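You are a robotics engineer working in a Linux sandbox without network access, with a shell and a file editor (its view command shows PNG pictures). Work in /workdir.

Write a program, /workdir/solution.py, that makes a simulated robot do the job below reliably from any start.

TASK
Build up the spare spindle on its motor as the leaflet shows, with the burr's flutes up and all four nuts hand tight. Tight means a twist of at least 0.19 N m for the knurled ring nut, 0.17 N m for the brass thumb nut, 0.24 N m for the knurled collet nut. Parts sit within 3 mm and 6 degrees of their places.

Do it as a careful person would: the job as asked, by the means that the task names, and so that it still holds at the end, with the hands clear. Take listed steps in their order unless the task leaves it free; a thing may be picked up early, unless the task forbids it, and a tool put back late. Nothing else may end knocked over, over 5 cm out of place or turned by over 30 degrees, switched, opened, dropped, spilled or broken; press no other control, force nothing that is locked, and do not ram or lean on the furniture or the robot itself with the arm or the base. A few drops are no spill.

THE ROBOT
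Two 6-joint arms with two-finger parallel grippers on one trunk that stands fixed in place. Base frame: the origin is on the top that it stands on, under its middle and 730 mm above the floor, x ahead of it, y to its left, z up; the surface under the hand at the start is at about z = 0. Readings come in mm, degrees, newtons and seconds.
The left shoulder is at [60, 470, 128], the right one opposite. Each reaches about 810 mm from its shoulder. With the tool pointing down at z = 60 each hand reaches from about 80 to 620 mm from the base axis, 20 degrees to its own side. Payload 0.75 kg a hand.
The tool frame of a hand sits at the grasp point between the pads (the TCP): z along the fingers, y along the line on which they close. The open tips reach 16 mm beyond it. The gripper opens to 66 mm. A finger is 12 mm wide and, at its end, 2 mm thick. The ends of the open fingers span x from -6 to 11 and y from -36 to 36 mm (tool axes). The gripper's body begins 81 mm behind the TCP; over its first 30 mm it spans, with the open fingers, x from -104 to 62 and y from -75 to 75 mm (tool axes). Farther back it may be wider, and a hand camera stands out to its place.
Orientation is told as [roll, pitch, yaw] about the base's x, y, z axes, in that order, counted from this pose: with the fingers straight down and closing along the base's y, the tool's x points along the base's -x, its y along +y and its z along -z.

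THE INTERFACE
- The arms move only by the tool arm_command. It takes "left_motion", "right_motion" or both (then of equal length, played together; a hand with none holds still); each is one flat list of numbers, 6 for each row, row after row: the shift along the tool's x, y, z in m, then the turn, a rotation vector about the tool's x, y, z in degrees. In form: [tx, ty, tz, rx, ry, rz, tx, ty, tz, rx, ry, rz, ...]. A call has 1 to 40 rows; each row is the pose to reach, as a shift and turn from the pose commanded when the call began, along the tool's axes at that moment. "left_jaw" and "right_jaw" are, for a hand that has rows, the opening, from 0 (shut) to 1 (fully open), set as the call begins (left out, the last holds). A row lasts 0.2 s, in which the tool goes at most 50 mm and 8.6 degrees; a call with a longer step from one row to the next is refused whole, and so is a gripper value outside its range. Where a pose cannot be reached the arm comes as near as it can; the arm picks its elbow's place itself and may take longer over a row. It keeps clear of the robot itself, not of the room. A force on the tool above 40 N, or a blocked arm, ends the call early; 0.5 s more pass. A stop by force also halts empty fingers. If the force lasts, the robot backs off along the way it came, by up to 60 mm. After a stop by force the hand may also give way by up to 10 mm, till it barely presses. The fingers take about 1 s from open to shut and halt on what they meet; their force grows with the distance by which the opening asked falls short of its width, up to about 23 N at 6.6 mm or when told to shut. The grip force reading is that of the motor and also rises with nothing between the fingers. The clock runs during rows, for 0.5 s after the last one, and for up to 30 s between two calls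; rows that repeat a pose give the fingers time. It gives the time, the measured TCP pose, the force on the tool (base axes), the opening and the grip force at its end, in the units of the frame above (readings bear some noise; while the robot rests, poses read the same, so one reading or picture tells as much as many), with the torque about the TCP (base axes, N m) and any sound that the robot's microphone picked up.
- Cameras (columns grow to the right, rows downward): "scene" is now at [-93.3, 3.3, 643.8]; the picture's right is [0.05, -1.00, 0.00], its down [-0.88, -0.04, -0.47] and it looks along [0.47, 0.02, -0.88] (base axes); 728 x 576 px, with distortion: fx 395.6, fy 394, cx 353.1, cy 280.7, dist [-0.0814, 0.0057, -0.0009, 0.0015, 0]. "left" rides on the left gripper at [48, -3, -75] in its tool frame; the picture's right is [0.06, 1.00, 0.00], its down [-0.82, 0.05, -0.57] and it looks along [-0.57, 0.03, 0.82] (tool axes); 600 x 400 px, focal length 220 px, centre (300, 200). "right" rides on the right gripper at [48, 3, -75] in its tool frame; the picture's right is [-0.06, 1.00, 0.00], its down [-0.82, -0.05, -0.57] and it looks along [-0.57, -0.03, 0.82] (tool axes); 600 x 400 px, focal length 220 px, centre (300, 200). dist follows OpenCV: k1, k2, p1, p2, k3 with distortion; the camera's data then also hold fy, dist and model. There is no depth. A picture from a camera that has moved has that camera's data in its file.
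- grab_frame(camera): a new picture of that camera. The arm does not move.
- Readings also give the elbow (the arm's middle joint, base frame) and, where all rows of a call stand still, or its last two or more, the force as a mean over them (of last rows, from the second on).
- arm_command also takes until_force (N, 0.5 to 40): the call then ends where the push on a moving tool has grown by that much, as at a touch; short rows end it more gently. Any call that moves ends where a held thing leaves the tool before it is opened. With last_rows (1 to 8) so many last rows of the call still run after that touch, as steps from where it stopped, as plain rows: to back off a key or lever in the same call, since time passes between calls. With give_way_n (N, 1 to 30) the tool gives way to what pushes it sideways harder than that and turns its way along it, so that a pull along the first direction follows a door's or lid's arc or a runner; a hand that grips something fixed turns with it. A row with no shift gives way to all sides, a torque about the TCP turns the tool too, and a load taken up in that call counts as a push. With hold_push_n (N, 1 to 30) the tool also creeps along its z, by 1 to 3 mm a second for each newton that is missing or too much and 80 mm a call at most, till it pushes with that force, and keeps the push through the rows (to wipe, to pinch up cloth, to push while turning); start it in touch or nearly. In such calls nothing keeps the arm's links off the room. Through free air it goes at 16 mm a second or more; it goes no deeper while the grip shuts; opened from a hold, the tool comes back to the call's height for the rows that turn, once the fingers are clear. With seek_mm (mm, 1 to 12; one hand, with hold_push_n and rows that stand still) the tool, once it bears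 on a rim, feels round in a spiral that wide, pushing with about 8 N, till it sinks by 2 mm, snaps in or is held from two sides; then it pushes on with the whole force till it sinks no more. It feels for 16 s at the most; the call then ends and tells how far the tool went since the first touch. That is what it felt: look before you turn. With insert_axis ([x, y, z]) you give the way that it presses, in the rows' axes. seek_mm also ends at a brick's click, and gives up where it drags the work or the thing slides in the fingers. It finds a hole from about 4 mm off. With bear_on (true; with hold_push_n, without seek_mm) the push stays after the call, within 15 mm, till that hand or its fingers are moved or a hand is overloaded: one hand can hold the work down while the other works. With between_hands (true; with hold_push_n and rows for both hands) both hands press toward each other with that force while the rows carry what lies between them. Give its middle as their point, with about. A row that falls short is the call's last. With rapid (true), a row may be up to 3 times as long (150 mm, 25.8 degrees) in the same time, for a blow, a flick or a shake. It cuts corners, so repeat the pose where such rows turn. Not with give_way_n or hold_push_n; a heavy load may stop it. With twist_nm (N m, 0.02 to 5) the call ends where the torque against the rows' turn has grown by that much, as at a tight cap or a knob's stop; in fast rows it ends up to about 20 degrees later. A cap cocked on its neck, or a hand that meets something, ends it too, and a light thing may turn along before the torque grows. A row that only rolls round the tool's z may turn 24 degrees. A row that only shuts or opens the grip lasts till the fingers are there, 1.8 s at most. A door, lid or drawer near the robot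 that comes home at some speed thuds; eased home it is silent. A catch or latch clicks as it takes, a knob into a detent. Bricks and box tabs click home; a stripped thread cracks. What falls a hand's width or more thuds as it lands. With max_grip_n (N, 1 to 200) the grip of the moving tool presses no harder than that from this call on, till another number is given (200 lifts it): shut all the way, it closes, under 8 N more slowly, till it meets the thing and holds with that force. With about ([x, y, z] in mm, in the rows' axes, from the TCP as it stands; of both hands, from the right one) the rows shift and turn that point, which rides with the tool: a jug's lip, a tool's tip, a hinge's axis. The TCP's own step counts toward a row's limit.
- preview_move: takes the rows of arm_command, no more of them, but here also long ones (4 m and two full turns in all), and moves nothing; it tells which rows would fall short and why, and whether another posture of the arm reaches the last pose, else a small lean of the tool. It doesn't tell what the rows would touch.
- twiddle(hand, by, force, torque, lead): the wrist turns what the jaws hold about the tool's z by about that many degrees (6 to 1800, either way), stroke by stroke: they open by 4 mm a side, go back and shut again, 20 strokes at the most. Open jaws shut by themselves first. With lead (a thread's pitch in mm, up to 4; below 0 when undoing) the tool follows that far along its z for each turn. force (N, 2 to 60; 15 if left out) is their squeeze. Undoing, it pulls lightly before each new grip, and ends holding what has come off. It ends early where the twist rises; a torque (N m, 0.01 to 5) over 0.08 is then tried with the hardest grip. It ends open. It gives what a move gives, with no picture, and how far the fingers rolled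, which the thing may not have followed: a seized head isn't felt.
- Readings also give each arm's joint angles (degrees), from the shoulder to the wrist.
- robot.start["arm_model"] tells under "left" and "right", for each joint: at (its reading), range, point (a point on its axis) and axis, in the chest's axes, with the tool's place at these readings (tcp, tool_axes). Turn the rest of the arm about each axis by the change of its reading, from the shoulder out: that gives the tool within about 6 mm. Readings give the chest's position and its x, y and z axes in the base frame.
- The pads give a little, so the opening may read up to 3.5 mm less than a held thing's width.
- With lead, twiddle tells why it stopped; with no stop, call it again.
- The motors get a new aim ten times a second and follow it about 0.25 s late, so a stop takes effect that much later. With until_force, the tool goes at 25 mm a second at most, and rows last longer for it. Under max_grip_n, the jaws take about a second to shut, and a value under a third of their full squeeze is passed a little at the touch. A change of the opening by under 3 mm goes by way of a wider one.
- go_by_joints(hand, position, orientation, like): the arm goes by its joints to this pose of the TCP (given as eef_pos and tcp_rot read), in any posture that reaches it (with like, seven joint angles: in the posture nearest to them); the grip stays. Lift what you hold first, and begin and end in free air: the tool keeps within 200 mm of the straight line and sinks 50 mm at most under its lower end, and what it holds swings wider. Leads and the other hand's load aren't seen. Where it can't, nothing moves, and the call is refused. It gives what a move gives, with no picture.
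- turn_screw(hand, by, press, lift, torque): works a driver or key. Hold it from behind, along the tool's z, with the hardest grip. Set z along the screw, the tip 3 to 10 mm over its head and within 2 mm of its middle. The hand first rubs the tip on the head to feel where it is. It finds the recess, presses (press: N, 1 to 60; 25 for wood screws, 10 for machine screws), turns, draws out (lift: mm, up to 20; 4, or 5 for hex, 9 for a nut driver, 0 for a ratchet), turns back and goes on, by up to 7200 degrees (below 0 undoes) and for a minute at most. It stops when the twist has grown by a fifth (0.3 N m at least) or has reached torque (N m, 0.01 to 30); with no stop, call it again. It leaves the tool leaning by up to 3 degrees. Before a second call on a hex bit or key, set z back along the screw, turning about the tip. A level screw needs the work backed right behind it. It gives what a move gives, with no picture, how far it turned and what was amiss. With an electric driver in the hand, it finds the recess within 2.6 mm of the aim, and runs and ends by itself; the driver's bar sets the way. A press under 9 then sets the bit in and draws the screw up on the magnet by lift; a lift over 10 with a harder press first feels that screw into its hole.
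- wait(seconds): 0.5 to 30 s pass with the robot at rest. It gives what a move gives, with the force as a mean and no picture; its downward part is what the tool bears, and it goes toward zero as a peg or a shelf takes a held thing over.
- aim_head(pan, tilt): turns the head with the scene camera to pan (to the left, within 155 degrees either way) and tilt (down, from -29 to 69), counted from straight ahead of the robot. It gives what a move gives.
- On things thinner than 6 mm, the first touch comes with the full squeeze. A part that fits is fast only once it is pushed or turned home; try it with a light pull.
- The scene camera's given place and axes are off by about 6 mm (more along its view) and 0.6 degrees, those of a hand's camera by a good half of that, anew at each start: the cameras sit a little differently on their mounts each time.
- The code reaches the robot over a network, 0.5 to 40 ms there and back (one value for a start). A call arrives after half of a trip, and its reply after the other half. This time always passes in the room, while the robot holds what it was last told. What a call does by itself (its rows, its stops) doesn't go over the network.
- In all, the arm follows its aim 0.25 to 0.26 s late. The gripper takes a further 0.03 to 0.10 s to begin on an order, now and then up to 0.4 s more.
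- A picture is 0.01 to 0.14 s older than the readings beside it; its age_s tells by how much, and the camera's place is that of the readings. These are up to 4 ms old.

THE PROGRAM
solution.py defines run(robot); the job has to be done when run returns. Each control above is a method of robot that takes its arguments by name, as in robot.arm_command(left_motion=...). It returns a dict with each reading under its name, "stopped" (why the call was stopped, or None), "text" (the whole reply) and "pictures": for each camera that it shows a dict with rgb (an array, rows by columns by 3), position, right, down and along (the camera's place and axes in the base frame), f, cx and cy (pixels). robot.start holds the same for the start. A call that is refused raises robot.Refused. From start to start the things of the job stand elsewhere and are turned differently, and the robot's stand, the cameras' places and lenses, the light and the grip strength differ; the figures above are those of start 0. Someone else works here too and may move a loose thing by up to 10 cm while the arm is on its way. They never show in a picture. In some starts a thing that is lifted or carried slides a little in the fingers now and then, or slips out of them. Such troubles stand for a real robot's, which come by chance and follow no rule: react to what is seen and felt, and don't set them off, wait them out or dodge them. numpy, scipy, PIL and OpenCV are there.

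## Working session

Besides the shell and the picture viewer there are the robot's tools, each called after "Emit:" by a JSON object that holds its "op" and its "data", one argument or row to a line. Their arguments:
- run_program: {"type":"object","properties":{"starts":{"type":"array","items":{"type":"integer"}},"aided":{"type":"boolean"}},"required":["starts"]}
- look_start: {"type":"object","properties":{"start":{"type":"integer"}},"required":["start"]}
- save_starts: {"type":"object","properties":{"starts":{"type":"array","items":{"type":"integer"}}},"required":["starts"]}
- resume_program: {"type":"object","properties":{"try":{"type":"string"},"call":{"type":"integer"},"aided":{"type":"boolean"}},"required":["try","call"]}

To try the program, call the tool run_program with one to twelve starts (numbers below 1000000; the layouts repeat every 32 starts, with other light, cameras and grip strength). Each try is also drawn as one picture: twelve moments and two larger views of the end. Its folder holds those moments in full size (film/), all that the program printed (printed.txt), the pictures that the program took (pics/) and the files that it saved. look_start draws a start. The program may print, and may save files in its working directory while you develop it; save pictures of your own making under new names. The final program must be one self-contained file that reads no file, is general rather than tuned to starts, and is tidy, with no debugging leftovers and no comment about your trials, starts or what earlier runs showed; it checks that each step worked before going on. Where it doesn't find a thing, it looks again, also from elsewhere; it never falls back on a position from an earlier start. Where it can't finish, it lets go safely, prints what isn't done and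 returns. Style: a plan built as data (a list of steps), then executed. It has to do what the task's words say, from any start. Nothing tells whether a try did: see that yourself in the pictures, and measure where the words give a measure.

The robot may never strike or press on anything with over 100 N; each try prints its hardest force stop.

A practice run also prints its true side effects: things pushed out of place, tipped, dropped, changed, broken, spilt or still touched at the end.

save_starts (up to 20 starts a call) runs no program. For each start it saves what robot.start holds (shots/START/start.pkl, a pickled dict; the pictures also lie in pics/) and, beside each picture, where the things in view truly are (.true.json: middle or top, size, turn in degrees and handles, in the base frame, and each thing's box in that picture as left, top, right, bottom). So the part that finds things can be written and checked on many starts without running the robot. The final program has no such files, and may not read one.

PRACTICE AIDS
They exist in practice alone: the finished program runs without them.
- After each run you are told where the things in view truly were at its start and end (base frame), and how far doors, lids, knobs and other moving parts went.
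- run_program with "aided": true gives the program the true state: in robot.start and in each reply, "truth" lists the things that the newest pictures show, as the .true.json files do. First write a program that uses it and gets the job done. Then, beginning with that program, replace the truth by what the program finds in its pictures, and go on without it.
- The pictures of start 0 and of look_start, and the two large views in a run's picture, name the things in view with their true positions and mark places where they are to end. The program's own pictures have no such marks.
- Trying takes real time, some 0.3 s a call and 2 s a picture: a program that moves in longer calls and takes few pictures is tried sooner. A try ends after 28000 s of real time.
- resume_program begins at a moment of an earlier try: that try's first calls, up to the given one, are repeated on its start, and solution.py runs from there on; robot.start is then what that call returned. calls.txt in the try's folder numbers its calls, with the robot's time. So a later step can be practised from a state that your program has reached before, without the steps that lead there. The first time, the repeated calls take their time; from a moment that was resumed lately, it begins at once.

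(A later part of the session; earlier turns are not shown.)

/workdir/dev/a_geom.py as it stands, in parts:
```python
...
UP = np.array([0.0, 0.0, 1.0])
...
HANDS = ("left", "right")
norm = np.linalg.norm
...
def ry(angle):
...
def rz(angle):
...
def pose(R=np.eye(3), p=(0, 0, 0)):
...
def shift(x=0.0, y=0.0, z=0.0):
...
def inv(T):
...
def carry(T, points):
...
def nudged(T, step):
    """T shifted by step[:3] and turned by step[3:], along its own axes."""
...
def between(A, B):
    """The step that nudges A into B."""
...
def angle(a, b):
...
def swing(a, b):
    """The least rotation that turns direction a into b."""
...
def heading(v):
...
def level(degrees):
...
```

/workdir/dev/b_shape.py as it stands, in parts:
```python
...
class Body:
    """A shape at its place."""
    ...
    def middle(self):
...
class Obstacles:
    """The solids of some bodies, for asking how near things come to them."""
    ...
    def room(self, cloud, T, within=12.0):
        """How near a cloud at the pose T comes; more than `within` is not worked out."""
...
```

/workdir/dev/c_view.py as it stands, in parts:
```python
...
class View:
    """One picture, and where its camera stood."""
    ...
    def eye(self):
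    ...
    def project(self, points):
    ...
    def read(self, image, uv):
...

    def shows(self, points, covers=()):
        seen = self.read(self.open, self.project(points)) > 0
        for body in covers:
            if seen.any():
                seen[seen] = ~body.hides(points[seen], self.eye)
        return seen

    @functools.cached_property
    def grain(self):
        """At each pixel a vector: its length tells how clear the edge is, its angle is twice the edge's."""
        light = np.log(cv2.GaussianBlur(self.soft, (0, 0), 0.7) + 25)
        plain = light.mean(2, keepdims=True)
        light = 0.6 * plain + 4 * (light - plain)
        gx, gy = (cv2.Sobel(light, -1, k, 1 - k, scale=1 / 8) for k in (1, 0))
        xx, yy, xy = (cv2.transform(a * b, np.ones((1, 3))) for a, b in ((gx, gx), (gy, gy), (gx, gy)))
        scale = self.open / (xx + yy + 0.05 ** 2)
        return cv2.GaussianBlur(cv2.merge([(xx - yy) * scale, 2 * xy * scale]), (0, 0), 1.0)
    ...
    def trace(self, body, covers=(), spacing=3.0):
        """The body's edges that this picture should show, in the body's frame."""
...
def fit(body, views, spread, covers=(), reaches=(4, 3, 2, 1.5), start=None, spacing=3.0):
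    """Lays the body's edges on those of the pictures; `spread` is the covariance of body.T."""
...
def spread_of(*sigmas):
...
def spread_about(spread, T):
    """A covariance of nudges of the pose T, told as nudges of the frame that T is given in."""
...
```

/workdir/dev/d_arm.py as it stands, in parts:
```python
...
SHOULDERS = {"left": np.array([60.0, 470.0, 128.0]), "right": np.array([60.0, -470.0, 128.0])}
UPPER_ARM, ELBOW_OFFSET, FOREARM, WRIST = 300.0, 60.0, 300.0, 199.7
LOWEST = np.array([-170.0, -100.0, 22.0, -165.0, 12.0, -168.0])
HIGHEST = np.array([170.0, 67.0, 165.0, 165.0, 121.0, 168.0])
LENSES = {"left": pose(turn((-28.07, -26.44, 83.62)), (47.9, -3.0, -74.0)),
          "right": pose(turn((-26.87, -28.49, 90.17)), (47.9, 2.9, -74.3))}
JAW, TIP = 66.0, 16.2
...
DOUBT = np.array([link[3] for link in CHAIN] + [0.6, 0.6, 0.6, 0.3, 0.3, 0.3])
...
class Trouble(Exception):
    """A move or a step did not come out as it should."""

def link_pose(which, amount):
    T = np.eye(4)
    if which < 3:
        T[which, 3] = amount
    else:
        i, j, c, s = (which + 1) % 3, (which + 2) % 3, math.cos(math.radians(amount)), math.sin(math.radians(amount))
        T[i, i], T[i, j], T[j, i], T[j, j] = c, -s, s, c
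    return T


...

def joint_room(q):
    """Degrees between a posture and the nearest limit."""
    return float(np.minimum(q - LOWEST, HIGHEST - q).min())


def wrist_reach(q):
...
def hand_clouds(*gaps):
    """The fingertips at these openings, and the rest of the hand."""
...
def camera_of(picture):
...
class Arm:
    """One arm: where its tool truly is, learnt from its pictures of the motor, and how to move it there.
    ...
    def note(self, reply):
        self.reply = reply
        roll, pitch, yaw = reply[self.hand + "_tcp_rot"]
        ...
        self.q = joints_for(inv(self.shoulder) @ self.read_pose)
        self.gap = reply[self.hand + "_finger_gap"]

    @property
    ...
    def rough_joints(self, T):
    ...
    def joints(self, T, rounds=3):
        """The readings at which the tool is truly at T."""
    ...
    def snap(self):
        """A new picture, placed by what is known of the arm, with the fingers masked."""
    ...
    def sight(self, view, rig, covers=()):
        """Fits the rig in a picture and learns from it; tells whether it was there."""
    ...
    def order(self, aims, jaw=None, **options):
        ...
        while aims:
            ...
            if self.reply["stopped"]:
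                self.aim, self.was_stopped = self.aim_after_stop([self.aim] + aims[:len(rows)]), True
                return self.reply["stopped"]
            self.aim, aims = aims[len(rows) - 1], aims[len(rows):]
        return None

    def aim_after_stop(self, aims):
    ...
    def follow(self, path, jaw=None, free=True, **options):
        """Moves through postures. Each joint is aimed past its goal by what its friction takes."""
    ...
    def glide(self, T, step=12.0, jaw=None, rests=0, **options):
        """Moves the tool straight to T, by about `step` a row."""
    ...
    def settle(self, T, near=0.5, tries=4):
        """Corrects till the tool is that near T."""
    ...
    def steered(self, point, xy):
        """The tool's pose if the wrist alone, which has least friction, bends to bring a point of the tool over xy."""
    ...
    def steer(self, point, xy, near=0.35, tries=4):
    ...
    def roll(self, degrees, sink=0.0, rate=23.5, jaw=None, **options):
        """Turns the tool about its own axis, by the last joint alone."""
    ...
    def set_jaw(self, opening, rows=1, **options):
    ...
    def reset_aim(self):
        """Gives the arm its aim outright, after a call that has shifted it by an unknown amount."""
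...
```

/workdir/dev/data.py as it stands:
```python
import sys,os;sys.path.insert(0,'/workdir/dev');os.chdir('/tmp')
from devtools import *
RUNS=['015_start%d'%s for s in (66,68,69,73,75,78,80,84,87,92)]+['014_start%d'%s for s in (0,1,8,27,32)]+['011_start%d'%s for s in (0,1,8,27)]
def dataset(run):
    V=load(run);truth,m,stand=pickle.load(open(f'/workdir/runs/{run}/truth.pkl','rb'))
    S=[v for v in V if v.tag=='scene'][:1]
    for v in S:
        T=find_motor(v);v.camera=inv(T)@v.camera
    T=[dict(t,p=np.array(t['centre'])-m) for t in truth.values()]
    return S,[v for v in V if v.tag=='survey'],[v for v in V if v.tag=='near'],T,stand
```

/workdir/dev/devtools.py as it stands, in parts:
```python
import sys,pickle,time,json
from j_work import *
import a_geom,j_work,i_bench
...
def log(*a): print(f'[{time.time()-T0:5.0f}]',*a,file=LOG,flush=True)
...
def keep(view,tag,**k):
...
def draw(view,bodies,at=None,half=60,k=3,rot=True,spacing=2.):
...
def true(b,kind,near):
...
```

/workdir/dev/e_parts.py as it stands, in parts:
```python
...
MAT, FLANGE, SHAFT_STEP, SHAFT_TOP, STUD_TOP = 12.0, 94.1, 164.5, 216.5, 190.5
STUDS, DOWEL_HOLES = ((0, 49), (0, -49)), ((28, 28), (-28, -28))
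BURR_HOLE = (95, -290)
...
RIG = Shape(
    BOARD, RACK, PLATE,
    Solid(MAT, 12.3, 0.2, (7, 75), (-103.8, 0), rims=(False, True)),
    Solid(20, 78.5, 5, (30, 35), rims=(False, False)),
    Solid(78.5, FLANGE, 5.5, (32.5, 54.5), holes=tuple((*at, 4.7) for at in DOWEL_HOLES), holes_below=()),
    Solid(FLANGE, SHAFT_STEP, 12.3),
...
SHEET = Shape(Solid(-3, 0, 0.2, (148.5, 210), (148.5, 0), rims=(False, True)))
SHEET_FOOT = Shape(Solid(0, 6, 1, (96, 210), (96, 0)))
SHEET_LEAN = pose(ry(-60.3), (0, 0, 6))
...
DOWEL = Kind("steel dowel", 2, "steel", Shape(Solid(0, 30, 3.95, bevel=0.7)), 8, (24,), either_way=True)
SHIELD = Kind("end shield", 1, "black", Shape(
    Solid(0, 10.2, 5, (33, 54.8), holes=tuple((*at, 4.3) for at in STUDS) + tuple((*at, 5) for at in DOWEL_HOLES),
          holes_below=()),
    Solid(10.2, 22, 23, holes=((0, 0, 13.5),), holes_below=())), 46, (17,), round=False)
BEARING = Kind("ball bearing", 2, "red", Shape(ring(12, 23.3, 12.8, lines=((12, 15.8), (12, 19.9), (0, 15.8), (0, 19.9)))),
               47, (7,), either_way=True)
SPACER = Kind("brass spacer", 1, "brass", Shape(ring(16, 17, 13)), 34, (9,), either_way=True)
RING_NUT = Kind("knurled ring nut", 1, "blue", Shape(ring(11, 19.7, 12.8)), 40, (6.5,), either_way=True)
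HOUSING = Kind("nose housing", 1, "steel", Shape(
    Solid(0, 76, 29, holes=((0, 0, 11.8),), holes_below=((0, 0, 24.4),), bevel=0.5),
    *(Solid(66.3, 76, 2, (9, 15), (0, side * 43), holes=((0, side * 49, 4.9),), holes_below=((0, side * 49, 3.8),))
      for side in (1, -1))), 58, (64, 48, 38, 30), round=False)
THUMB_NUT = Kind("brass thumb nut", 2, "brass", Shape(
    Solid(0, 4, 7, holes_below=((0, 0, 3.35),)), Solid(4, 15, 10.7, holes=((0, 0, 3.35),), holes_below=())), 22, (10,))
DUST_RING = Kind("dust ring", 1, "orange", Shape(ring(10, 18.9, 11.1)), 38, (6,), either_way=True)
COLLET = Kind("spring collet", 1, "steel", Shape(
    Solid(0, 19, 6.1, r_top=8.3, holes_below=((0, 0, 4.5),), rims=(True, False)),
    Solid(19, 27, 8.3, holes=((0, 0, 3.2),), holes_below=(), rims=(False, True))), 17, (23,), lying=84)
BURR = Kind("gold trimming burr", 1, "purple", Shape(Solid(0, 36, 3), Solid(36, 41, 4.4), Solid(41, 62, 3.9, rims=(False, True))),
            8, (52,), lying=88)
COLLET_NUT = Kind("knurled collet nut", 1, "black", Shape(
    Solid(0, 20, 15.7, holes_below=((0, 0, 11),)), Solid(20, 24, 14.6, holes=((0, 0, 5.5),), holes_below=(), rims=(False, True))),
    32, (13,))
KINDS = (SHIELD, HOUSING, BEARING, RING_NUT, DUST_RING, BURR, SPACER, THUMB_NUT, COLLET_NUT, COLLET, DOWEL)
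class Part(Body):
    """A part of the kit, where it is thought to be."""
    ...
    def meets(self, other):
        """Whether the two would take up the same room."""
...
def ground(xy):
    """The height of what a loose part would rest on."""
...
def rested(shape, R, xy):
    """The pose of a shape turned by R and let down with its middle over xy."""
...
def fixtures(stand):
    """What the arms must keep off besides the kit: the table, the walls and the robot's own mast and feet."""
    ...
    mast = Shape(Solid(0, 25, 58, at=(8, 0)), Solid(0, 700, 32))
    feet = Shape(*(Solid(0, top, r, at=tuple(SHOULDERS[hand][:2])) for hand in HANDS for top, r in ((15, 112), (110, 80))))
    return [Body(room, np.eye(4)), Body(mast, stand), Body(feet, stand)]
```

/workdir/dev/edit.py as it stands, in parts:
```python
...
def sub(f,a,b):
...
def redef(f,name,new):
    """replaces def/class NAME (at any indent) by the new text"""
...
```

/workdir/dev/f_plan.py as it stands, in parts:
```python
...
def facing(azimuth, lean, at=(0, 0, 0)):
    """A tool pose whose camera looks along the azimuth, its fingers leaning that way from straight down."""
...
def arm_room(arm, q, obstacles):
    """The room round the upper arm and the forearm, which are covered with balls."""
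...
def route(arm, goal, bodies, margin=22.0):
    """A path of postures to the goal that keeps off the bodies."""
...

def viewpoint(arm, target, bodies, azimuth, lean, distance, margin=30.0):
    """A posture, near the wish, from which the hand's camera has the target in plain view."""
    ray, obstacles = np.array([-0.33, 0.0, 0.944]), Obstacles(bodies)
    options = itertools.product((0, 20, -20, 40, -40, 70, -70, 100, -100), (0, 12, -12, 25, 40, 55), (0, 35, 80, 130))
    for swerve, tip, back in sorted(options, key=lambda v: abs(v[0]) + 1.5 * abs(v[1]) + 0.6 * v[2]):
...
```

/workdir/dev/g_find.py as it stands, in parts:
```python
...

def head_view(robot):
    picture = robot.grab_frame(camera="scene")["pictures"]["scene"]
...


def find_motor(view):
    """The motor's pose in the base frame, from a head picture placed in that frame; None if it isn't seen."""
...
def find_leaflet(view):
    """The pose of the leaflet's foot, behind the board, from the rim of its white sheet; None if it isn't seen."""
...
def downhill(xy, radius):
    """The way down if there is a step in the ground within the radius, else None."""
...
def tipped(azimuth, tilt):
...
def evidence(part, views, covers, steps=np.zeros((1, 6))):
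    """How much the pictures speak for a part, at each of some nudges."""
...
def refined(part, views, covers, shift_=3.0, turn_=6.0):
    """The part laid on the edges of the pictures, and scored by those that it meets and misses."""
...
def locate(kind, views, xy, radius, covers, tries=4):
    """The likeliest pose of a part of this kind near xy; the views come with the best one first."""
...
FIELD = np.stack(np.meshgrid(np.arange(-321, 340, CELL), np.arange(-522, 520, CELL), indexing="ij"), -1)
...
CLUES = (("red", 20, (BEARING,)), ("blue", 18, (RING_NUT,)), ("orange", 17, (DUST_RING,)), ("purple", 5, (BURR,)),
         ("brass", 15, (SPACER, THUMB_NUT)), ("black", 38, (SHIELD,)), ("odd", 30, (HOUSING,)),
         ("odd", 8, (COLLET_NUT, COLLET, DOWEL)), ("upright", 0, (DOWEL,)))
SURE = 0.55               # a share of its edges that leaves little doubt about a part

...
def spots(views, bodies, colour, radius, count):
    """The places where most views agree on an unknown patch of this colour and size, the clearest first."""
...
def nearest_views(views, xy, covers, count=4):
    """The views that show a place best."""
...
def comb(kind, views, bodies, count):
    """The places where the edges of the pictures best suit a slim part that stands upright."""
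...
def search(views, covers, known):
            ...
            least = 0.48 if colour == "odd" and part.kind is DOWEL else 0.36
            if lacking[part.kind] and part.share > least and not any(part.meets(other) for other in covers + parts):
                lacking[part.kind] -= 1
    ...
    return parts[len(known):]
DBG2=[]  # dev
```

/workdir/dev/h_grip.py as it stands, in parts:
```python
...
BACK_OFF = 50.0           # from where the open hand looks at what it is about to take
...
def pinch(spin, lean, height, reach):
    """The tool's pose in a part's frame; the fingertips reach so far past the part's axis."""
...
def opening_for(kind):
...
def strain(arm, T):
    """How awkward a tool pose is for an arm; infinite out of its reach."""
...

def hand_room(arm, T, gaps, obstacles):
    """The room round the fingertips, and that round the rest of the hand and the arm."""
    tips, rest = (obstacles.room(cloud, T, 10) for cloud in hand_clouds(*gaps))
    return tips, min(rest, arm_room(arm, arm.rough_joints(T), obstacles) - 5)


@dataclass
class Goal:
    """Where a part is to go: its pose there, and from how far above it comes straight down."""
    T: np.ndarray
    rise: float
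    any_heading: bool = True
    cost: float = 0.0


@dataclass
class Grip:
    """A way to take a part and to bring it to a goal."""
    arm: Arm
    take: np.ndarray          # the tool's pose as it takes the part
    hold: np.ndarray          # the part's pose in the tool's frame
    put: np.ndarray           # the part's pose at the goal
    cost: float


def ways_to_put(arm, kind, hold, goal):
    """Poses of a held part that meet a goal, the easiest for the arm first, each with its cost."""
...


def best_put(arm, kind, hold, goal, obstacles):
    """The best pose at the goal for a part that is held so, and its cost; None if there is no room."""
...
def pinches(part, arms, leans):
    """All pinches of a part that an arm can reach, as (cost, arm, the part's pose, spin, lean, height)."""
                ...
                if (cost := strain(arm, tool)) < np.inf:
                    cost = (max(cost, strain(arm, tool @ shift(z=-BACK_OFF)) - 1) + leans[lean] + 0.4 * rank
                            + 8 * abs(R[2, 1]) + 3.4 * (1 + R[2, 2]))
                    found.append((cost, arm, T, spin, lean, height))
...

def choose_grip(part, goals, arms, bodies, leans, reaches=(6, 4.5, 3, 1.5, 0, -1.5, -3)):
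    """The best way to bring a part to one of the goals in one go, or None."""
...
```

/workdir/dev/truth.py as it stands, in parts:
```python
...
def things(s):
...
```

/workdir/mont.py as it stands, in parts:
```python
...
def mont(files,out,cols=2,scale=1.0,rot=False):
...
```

```bash
cd /workdir/dev; export OPENBLAS_NUM_THREADS=1; sed -i 's/for other in covers + parts):/for other in parts):/' g_find.py
timeout 550 python findtest.py 0 7 v > /tmp/o1 2>&1 & timeout 550 python findtest.py 7 14 v > /tmp/o2 2>&1; wait; cat /tmp/o1 /tmp/o2 > /tmp/o; grep -v '^      ' /tmp/o; python - <<'E'
import re
for b in re.split(r'\n(?=01)',open('/tmp/o').read()):
    if 'MISSED' in b:print(b)
E
```

```text
015_start66 18 14 min share 0.62
015_start68 23 14 min share 0.53
   MISSED steel dowel [  67. -236.   27.] 0
   off brass thumb nut [  24. -335.   20.] 0 10 [-0.02  0.8   0.45] 0.92
   FALSE steel dowel [150. 378.   4.] 90 0.53 8
015_start69 20 14 min share 0.65
015_start73 14 14 min share 0.56
   off brass thumb nut [-130.  100.   11.] 90 154 [ 2.05 -0.73  1.08] 0.57
015_start75 18 14 min share 0.58
   MISSED steel dowel [-88. -26.  27.] 0
   off brass thumb nut [  40. -337.   20.] 0 13 [ 0.76  0.61 -0.61] 0.84
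   FALSE steel dowel [-110.   67.    4.] 90 0.58 3
015_start78 24 14 min share 0.57
   MISSED steel dowel [ 162. -264.    4.] 90
   FALSE steel dowel [  62. -340.    4.] 90 0.57 7
015_start80 43 14 min share 0.41
   MISSED steel dowel [-118. -293.   15.] 27
   FALSE steel dowel [  53. -344.   29.] 9 0.41 3
015_start84 21 14 min share 0.52
   off steel dowel [ -24. -338.   27.] 0 11 [-0.77  1.1  -2.6 ] 0.52
015_start87 31 13 min share 0.63
   MISSED steel dowel [ 161. -113.    4.] 90
015_start92 19 14 min share 0.44
014_start0 16 14 min share 0.56
014_start1 28 14 min share 0.63
014_start8 28 14 min share 0.44
014_start27 36 14 min share 0.44
   off end shield [ 64. 311.  23.] 0 0 [ 4.09 -0.89 -0.08] 0.44
   off ball bearing [275. 203.   6.] 0 0 [ 6.06  1.35 -0.04] 0.55
015_start68 23 14 min share 0.53
   MISSED steel dowel [  67. -236.   27.] 0
   off brass thumb nut [  24. -335.   20.] 0 10 [-0.02  0.8   0.45] 0.92
   FALSE steel dowel [150. 378.   4.] 90 0.53 8
      odd [174. 357.] [('ousing', 89, 0.72, 236)]
      odd [-132. -252.] [('et nut', 0, 0.85, 151), ('collet', 84, 0.49, 26), (' dowel', 90, 0.46, 14)]
      odd [-24. -93.] [('et nut', 27, 0.39, 8), ('collet', 0, 0.85, 60), (' dowel', 0, 0.35, 3)]
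      odd [153. 387.] [('et nut', 90, 0.25, -6), ('collet', 84, 0.43, 6), (' dowel', 90, 0.53, 8)]
      odd [135. -78.] [('et nut', 102, 0.44, 28), ('collet', 79, 0.5, 23), (' dowel', 0, 0.72, 44)]
      odd [ 144. -180.] [('et nut', 108, 0.54, 56), ('collet', 109, 0.51, 20), (' dowel', 90, 0.33, 2)]
015_start75 18 14 min share 0.58
   MISSED steel dowel [-88. -26.  27.] 0
   off brass thumb nut [  40. -337.   20.] 0 13 [ 0.76  0.61 -0.61] 0.84
   FALSE steel dowel [-110.   67.    4.] 90 0.58 3
      odd [-102.  375.] [('ousing', 180, 0.35, 5)]
      odd [-81. 417.] [('ousing', 90, 0.29, -2)]
      odd [-129.  327.] [('ousing', 20, 0.79, 69)]
      odd [ -12. -255.] [('et nut', 90, 0.26, -13), ('collet', 0, 0.73, 56), (' dowel', 0, 0.42, 12)]
      odd [-102. -288.] [('et nut', 0, 0.79, 106), ('collet', 84, 0.42, 17), (' dowel', 90, 0.42, 11)]
      odd [-153. -207.] [('et nut', 90, 0.23, -23), ('collet', 85, 0.33, 4), (' dowel', 0, 0.74, 47)]
      odd [-147.  315.] [('et nut', 0, 0.4, 6), ('collet', 0, 0.47, 7), (' dowel', 0, 0.44, 4)]
      odd [-147.  339.] [('et nut', 90, 0.34, 1), ('collet', 180, 0.42, 3), (' dowel', 90, 0.47, 3)]
      odd [-126.   66.] [('et nut', 90, 0.27, -7), ('collet', 84, 0.28, -4), (' dowel', 90, 0.58, 3)]
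015_start78 24 14 min share 0.57
   MISSED steel dowel [ 162. -264.    4.] 90
   FALSE steel dowel [  62. -340.    4.] 90 0.57 7
      odd [-30. 429.] [('ousing', 89, 0.79, 125)]
      odd [ -48. -201.] [('et nut', 0, 0.74, 114), ('collet', 84, 0.38, 10), (' dowel', 90, 0.38, 6)]
      odd [ 150. -375.] [('et nut', 180, 0.33, 4), ('collet', 0, 0.74, 49), (' dowel', 0, 0.45, 11)]
      odd [ 159. -264.] [('et nut', 131, 0.37, 6), ('collet', 110, 0.58, 30), (' dowel', 70, 0.55, 19)]
      odd [  63. -315.] [('et nut', 90, 0.23, -22), ('collet', 161, 0.35, 0), (' dowel', 0, 0.75, 44)]
      odd [ 156. -420.] [('et nut', 90, 0.32, 2), ('collet', 84, 0.41, 8), (' dowel', 90, 0.41, 6)]
      odd [-75. 393.] [('et nut', 90, 0.22, -4), ('collet', 180, 0.44, 4), (' dowel', 90, 0.39, 2)]
      upright [  60.  -343.5] [(' dowel', 90, 0.57, 7)]
015_start80 43 14 min share 0.41
   MISSED steel dowel [-118. -293.   15.] 27
   FALSE steel dowel [  53. -344.   29.] 9 0.41 3
      odd [ 24. 291.] [('ousing', 0, 0.51, 150)]
      odd [ 162. -288.] [('ousing', 91, 0.32, 8)]
      odd [ 72. 291.] [('ousing', 90, 0.21, -66)]
      odd [168.   6.] [('ousing', 91, 0.28, -26)]
      odd [ 162. -288.] [('et nut', 90, 0.7, 115), ('collet', 84, 0.51, 28), (' dowel', 48, 0.45, 10)]
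      odd [165.   3.] [('et nut', 90, 0.4, 20), ('collet', 0, 0.86, 78), (' dowel', 30, 0.47, 12)]
      odd [ 162. -264.] [('et nut', 132, 0.45, 27), ('collet', 0, 0.38, 10), (' dowel', 0, 0.82, 51)]
      odd [-120. -294.] [('et nut', 70, 0.38, 4), ('collet', 164, 0.44, 11), (' dowel', 90, 0.46, 11)]
      odd [ 141. -276.] [('et nut', 54, 0.5, 44), ('collet', 78, 0.48, 14), (' dowel', 90, 0.57, 25)]
      upright [  43.5 -343.5] [(' dowel', 9, 0.41, 3)]
015_start87 31 13 min share 0.63
   MISSED steel dowel [ 161. -113.    4.] 90
      odd [204.  -6.] [('ousing', 90, 0.73, 222)]
      odd [-135. -168.] [('et nut', 90, 0.38, 21), ('collet', 84, 0.81, 69), (' dowel', 90, 0.56, 22)]
      odd [ 132. -357.] [('et nut', 0, 0.78, 82), ('collet', 85, 0.41, 13), (' dowel', 0, 0.44, 12)]
      odd [ 165. -114.] [('et nut', 110, 0.52, 48), ('collet', 111, 0.57, 30), (' dowel', 90, 0.66, 30)]
      odd [195.  21.] [('et nut', 90, 0.4, 14), ('collet', 84, 0.5, 11), (' dowel', 90, 0.55, 7)]
      odd [222.  15.] [('et nut', 0, 0.58, 12), ('collet', 0, 0.53, 6), (' dowel', 90, 0.58, 11)]
      upright [-105.   69.] [(' dowel', 0, 0.77, 35)]
      upright [ -24.  -355.5] [(' dowel', 25, 0.55, 9)]
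```

```bash
cd /workdir
grep -n -A42 'roll' runs/014_start1/log.txt | head -60 | cut -c1-220; cat runs/015_start80/log.txt | cut -c1-200
```

```text
65:[  257]   roll 259 [  0.89   0.06 229.53] 30.3 [0.7, -1.6, 0.0] [0.19, 0.16, -0.02] [0.3, -0.04, 0.01] 164.7 None
66-[  262]       TRUE [  0.   0. 224.] tilt 0 yaw -62.0 TRUE [  0.   0. 114.] tilt 0 yaw -90.0
67:[  274]   roll 259 [ -0.17   0.15 228.39] 31.1 [-1.1, -1.5, -0.9] [0.06, 0.08, -0.02] [0.27, 0.04, 0.0] 175.8 None
68-[  279]       TRUE [  0.   0. 223.] tilt 0 yaw 39.0 TRUE [  0.   0. 114.] tilt 0 yaw -90.0
69:[  292]   roll 259 [  0.42  -0.03 227.37] 30.4 [-0.5, -2.4, 0.6] [0.05, 0.14, 0.05] [0.17, 0.01, 0.04] 186.2 None
70-[  297]       TRUE [  0.   0. 222.] tilt 0 yaw 141.0 TRUE [  0.   0. 114.] tilt 0 yaw -90.0
71:[  311]   roll 259 [  0.63   0.   225.74] 31.1 [-0.6, 0.5, -0.1] [0.1, 0.09, -0.03] [0.29, -0.06, 0.08] 195.6 None
72-[  316]       TRUE [  0.   0. 221.] tilt 0 yaw -117.0 TRUE [  0.   0. 114.] tilt 0 yaw -90.0
73-[  322]   # 150 arm_command stopped in row 3 (left hand): the torque grew by the amount asked; the commanded pose is now the measured one
74:[  322]   roll 50 [ -0.22  -0.06 226.48] 30.7 [-0.2, 2.2, -0.4] [-0.06, 0.08, -0.01] [-0.14, 0.07, -0.11] 201.9 stopped in row 3 (left hand): the torque grew by the amount asked; the commanded pose is now the measured
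75-[  324]     more 2.8 [-0.25, 0.01, 0.07] 30.4
76-[  326]     more 3.2 [0.02, -0.02, 0.18] 30.4
77-[  328]     more 3.6 [-0.05, 0.05, 0.21] 30.3
78-[  330]     more 3.6 [0.14, 0.13, 0.25] 30.3
79-[  332]     more 3.6 [0.17, 0.08, 0.32] 30.3
80-[  333]     more 3.6 [-0.19, 0.0, 0.39] 30.3
81-[  335]     more 3.6 [0.02, -0.11, 0.49] 30.2
82-[  337]     more 3.3 [-0.19, 0.0, 0.62] 30.6
83-[  339]       TRUE [  0.   0. 220.] tilt 0 yaw 179.0 TRUE [  0.   0. 114.] tilt 0 yaw -90.0
[  157] no free way for the left arm
[  157] no free way for the left arm
[  158] no free way for the left arm
[  158] no free way for the left arm
[  158] no free way for the left arm
[  158] no free way for the left arm
[  159] no free way for the left arm
```

```bash
cd /workdir/dev; export OPENBLAS_NUM_THREADS=1; cat > /tmp/b.py <<'E'
import sys;sys.path.insert(0,'/workdir/dev')
from data import *
S,V,N,T,stand=dataset('015_start80');rig=Body(RIG,np.eye(4))
print(stand[:3,3]);print([(t['name'][-6:],t['p'].round()) for t in T if t['p'][1]>0])
for l in open('/workdir/runs/015_start80/calls.jsonl'):
    d=json.loads(l)
    if d['call']=='arm_command' and 'left_motion' in d['args']:print(d['n'],d['left_eef_pos'],d['left_joint angles'],d['stopped'])
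mont([draw(v,[rig],k=1,rot=False) for v in V[:5]],'/tmp/m.png',3)
E
timeout 550 python /tmp/b.py
```

```text
[-281.08  -25.15    0.  ]
[('shield', array([171., 153.,  20.])), ('earing', array([-227.,  261.,    6.])), ('earing', array([267., 271.,   6.])), ('spacer', array([-68., 381.,   8.])), ('ousing', array([  8., 280.,  50.])), ('collet', array([166.,   4.,  14.])), ('mb nut', array([-112.,  176.,   20.])), ('mb nut', array([95., 43., 20.]))]
3 [236.4, 433.5, 276.2] [10.9, -35.0, 0.0, 111.9, 0.7, 99.9, -0.7] None
6 [267.9, 195.7, 256.3] [53.4, 0.7, 0.0, 84.0, -1.0, 100.4, -11.4] None
8 [159.8, 228.1, 179.7] [70.8, -13.8, 0.0, 114.5, -4.2, 85.0, -28.2] None
10 [321.0, 385.0, 185.0] [17.9, -10.1, 0.0, 109.9, 0.1, 88.1, -7.1] None
12 [440.2, 270.7, 167.6] [27.1, 12.4, 0.0, 85.5, 1.1, 79.4, -7.8] None
14 [426.0, 109.1, 172.8] [42.2, 23.6, 0.0, 68.5, 6.3, 76.6, -32.9] None
16 [236.7, 432.9, 275.3] [11.2, -35.0, 0.0, 112.1, 0.6, 99.6, -0.9] None
40 [213.2, 584.2, 372.1] [-163.4, -79.0, 0.0, 153.1, 116.7, 120.8, -176.8] None
41 [208.4, 591.6, 374.0] [-169.2, -81.1, 0.0, 154.5, 120.9, 120.9, -176.1] None
```

View /tmp/m.png

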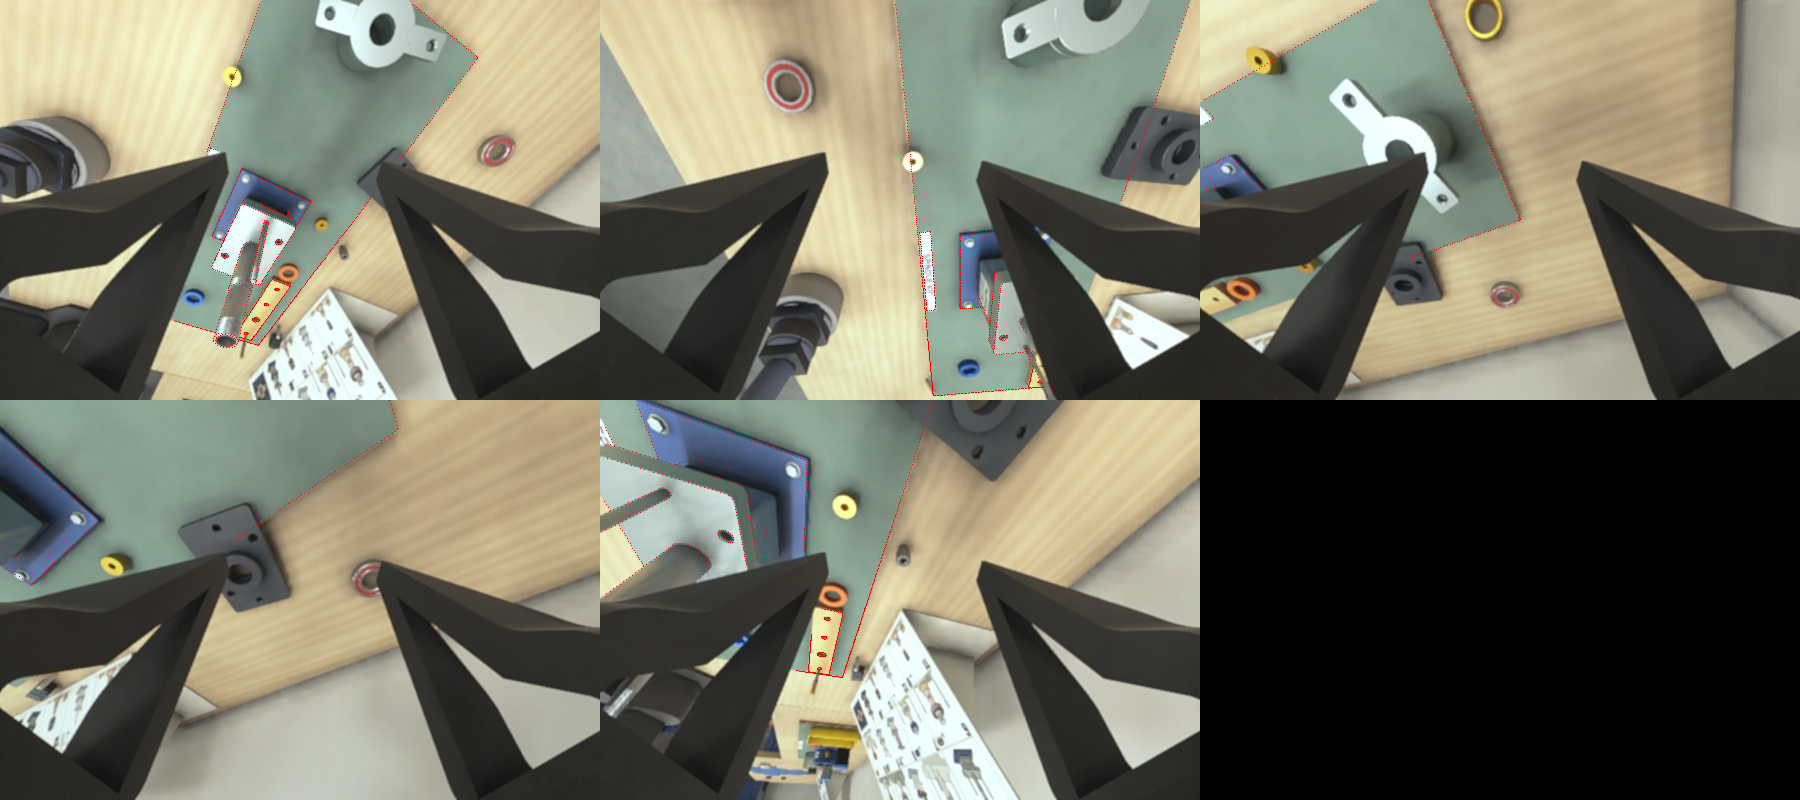

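```bash
cd /workdir/dev; cp -r /workdir/dev /tmp/dev_backup_ctx5; python - <<'E'
from edit import *
sub('d_arm.py','LOWEST = np.array([-170.0,','LOWEST = np.array([-125.0,')
sub('d_arm.py','HIGHEST = np.array([170.0,','HIGHEST = np.array([125.0,')
redef('d_arm.py','joint_room','''
def joint_room(q):
    """Degrees between a posture and the nearest limit; the wrist also keeps off the waist's axis."""
    return float(min(np.minimum(q - LOWEST, HIGHEST - q).min(), (wrist_reach(q) - 60) / 4))
''')
sub('d_arm.py','''def link_pose(which''','''class Lost(Trouble):
    """A part is no longer where it was: in the fingers, on the bench or on the motor."""


def link_pose(which''')
sub('d_arm.py','''                self.aim, self.was_stopped = self.aim_after_stop([self.aim] + aims[:len(rows)]), True
''','''                self.aim, self.was_stopped = self.aim_after_stop([self.aim] + aims[:len(rows)]), True
                if self.load and "left the tool" in self.reply["stopped"]:
                    name, self.load = self.load.kind.name, None
                    raise Lost(f"the {name} slipped from the fingers")
''')
sub('c_view.py','''    @functools.cached_property
    def grain(self):''','''    def discount(self, bodies):
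        """Masks the edges of these bodies, so that they do not pass for those of other things."""
        lines = np.zeros_like(self.open)
        for body in bodies:
            for uv in self.project(carry(body.T, self.trace(body, bodies, 1.5)[0])):
                cv2.circle(lines, uv.round().astype(int).tolist(), 2, 1, -1)
        self.open = self.open & (1 - lines)
        self.__dict__.pop("grain", None)

    @functools.cached_property
    def grain(self):''')
sub('e_parts.py','for top, r in ((15, 112), (110, 80))','for top, r in ((15, 108), (110, 80), (190, 70))')
sub('f_plan.py','(0, 12, -12, 25, 40, 55)','(0, 12, -12, 25, -25, 40, -40, 55)')
sub('f_plan.py','''def viewpoint(''','''def hand_room(arm, T, gaps, obstacles):
    """The room round the fingertips, and that round the rest of the hand and the arm."""
    tips, rest = (obstacles.room(cloud, T, 10) for cloud in hand_clouds(*gaps))
    return tips, min(rest, arm_room(arm, arm.rough_joints(T), obstacles) - 5)


def way_out(arm, T, gap, bodies):
    """A pose to which the open hand can back straight away from T, with room there to open it fully."""
    obstacles, best = Obstacles(bodies), (-np.inf, T)
    needs = np.minimum(hand_room(arm, T, (gap,), obstacles), 3) - 0.5
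    options = itertools.product((50, 75, 35), (0, 20, -20, 45, -45, 70, -70, 90), (0, 15, 30))
    for length, slant, lean in sorted(options, key=lambda v: abs(v[0] - 55) + abs(v[1]) + 1.5 * v[2]):
        move = np.r_[ry(-slant) @ (0, 0, -length), 0, -lean, 0]
        poses = [nudged(T, move * share) for share in (0.08, 0.16, 0.3, 0.45, 0.6, 0.8, 1.0)]
        if min(joint_room(arm.rough_joints(P)) for P in poses[2::2]) > 0:
            merit = min(min(hand_room(arm, poses[-1], (JAW,), obstacles)) / 8 - 1,
                        min((hand_room(arm, P, (gap,), obstacles) - needs).min() for P in poses))
            if merit >= 0:
                return poses[-1]
            best = max(best, (merit, poses[-1]), key=lambda entry: entry[0])
    return best[1]


def viewpoint(''')
redef('g_find.py','search','''
def suspects(views, bodies, colour, radius, count):
    """Places that are worth trying for parts of this colour."""
    if colour == "upright":
        return comb(DOWEL, views, bodies, count + 3)
    return [np.array(BURR_HOLE, float)] * (colour == "purple") + spots(views, bodies, colour, radius, count + 1 + 2 * (colour == "odd"))


def search(views, covers, known):
    """The parts of the kit that these pictures show, besides the known ones; and places that need a closer look."""
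    parts, unclear = list(known), []
    for colour, radius, kinds in CLUES:
        lacking = {kind: kind.count - sum(part.kind is kind for part in parts) for kind in kinds}
        count, options = sum(lacking.values()), []
        for xy in suspects(views, covers + parts, colour, radius, count) if count else ():
            sure = [part for part in options if part.share > SURE]
            if len(sure) >= count and len(kinds) == 1:
                break
            if not any(norm(part.middle[:2] - xy) < part.shape.radius + 6 for part in sure):
                if near := nearest_views(views, xy, covers):
                    options += [locate(kind, near, xy, 7 + radius / 2, covers + parts) for kind in kinds if lacking[kind]]
        for part in sorted(options, key=lambda part: -part.score):
            if lacking[part.kind] and not any(part.meets(other) for other in parts):
                if part.share > 0.42 and part.score > 18:
                    lacking[part.kind] -= 1
                    parts.append(part)
                elif part.score > 0:
                    unclear.append(part)
    return parts[len(known):], sorted(unclear, key=lambda part: -part.score)
''')
sub('g_find.py','DBG2=[]  # dev\n','')
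sub('g_find.py','SURE = 0.55 ','SURE = 0.62 ')

redef('h_grip.py','hand_room','')
redef('h_grip.py','Goal','''
class Place:
    """Where a part is to go, straight down from above. Heights are those of its foot."""
    at: tuple
    seat: float               # where it comes to rest
    ledges: tuple = ()        # where it may catch on its way, from the top down
    guide: float = 0.0        # the height on the part that has to be led best
    turns: range = range(0, 360, 10)      # by which it may be turned about its axis
    stance: np.ndarray = field(default_factory=lambda: np.eye(3))
    cost: float = 0.0

    @property
    def T(self):
        return pose(self.stance, (*self.at, self.seat))

    @property
    def top(self):
        return max(self.ledges, default=self.seat)
''')
sub('h_grip.py','''    put: np.ndarray           # the part's pose at the goal
''','''    place: Place
    put: np.ndarray           # the part's pose there
''')
sub('h_grip.py','to bring it to a goal','to bring it to a place')
redef('h_grip.py','ways_to_put','''
def ways_to_put(arm, kind, hold, place):
    """Poses of a held part that suit a place, the easiest for the arm first, each with its cost."""
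    found = []
    for spin in place.turns:
        T = shift(z=0.5) @ place.T @ pose(rz(spin))
        tool = T @ inv(hold)
        if tool[2, 2] < 0 and (abs(tool[2, 1]) < 0.09 or not kind.round or T[2, 2] > 0.7):
            found.append((max(strain(arm, tool), 0.8 * strain(arm, shift(z=place.top - place.seat + 16) @ tool)), T))
    return sorted((entry for entry in found if entry[0] < np.inf), key=lambda entry: entry[0])
''')
redef('h_grip.py','best_put','''
def best_put(arm, kind, hold, places, obstacles):
    """For a part that is held so, the best (cost, place, pose there); None if there is no room at any."""
    best, gaps = None, (kind.width, opening_for(kind))
    ways = [(cost + place.cost, place, T) for place in places for cost, T in ways_to_put(arm, kind, hold, place)]
    for cost, place, T in sorted(ways, key=lambda entry: entry[0])[:60]:
        if best and cost > best[0]:
            break
        tips, rest = hand_room(arm, T @ inv(hold), gaps, obstacles)
        if tips > 0.8 and rest > 3:
            cost += max(0, 2.5 - tips) + max(0, 10 - rest) / 2
            if best is None or cost < best[0]:
                best = cost, place, T
    return best
''')
sub('h_grip.py','''                    cost = (max(cost, strain(arm, tool @ shift(z=-BACK_OFF)) - 1) + leans[lean] + 0.4 * rank
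''','''                    cost = (max(cost, strain(arm, tool @ shift(z=-BACK_OFF)) - 1, strain(arm, shift(z=LIFT) @ tool) - 1)
                            + leans[lean] + 0.4 * rank
''')
sub('h_grip.py','FLIP = ','LIFT = 26.0\nFLIP = ')
redef('h_grip.py','choose_grip','''
def choose_grip(part, places, arms, bodies, leans, shunned=(), reaches=(6, 4.5, 3, 1.5, 0, -1.5, -3)):
    """The best way to bring a part to one of the places in one go, or None. Tool poses that failed are shunned."""
    kind, best, puts = part.kind, None, {}
    gaps, obstacles, itself = (kind.width, opening_for(kind)), Obstacles(bodies), Obstacles([part])
    least = min(place.cost for place in places)
    for cost, arm, T, spin, lean, height in pinches(part, arms, leans):
        if best and cost + least + 0.5 > best.cost:
            break
        for reach in reaches:
            hold = inv(pinch(spin, lean, height, reach))
            take = T @ inv(hold)
            key = arm.hand, lean, height, reach, round(spin) * (not kind.round)
            if puts.get(key, True) is None:
                continue
            if min(itself.room(cloud, take, 3) for cloud in hand_clouds(kind.width + 6)) < 2.0:
                continue
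            tips, rest = hand_room(arm, take, gaps, obstacles)
            if rest < 1.5 and reach == reaches[0] and hand_room(arm, take @ shift(z=-9), gaps, obstacles)[1] < 3:
                break
            if tips < 1.0 or rest < 3 or min(hand_room(arm, take @ shift(z=-BACK_OFF), (JAW,), obstacles)) < 5:
                continue
            if min(min(hand_room(arm, take @ shift(z=-back), gaps[1:], obstacles)) for back in (12, 28)) < 1.0:
                continue
            if key not in puts:
                puts[key] = best_put(arm, kind, inv(pinch(spin * (not kind.round), lean, height, reach)), places, obstacles)
            if puts[key]:
                total = cost + puts[key][0] + (reaches[0] - reach) / 4 + max(0, 1.8 - tips) + max(0, 10 - rest) / 2
                total += 4 * sum(norm(between(take, other)) < 28 for other in shunned)
                if best is None or total < best.cost:
                    best = Grip(arm, take, hold, puts[key][1], puts[key][2] @ pose(rz(-spin * kind.round)), total)
                if tips > 1.8:
                    break
    return best


def free_spots(kind, arms, bodies, count=5):
    """Level spots with room for a part and a hand, those that suit both arms first."""
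    obstacles, found = Obstacles(bodies), []
    for xy in FIELD[30:-30:8, 50:-50:8].reshape(-1, 2):
        z = ground(xy[None])[0]
        ring_ = np.array([np.r_[xy, z + 7] + level(a) * r for a in range(0, 360, 20) for r in (0, kind.shape.radius + 10, kind.shape.radius + 26)])
        if z <= MAT and downhill(xy, kind.shape.radius + 8) is None and obstacles.distance(ring_).min() > 6:
            strains = [min(strain(arm, facing(heading(xy - arm.root[:2, 3]), lean, (*xy, z + 25))) + lean / 25
                           for lean in (0, 25)) for arm in arms]
            crowding = max(0, 110 - obstacles.distance(np.r_[xy, z + 115][None])[0]) / 12
            found.append((np.minimum(strains, 7).sum() + crowding + (z < MAT), xy))
    chosen = []
    for _, xy in sorted(found, key=lambda entry: entry[0]):
        if len(chosen) < count and all(norm(xy - other) > 70 for other in chosen):
            chosen.append(xy)
    return chosen


def standing(kind, xy, cost=0.0):
    return Place(tuple(xy), ground(xy[None])[0], cost=cost)


def lying(kind, xy, arm):
    """A place for a part on its side, with its top towards an arm, which can then stand it up."""
    azimuth = heading(arm.root[:2, 3] - xy)
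    T = rested(kind.shape, tipped(azimuth, kind.lying) @ rz(azimuth), xy)
    return Place(tuple(T[:2, 3]), T[2, 3], turns=range(0, 360, 10 if kind.round else 180), stance=T[:3, :3],
                 cost=strain(arm, facing(azimuth + 180, 40, T[:3, 3] + 15 * UP)))


EASY_LEANS = {lean: (abs(lean - 20) / 30) ** 2 for lean in range(0, 71, 10)}
ALL_LEANS = {lean: abs(abs(lean) - 90) / 60 for lean in range(-150, 151, 10) if abs(lean) > 35}
DETOUR = 5.0              # the cost of putting a part down on the way


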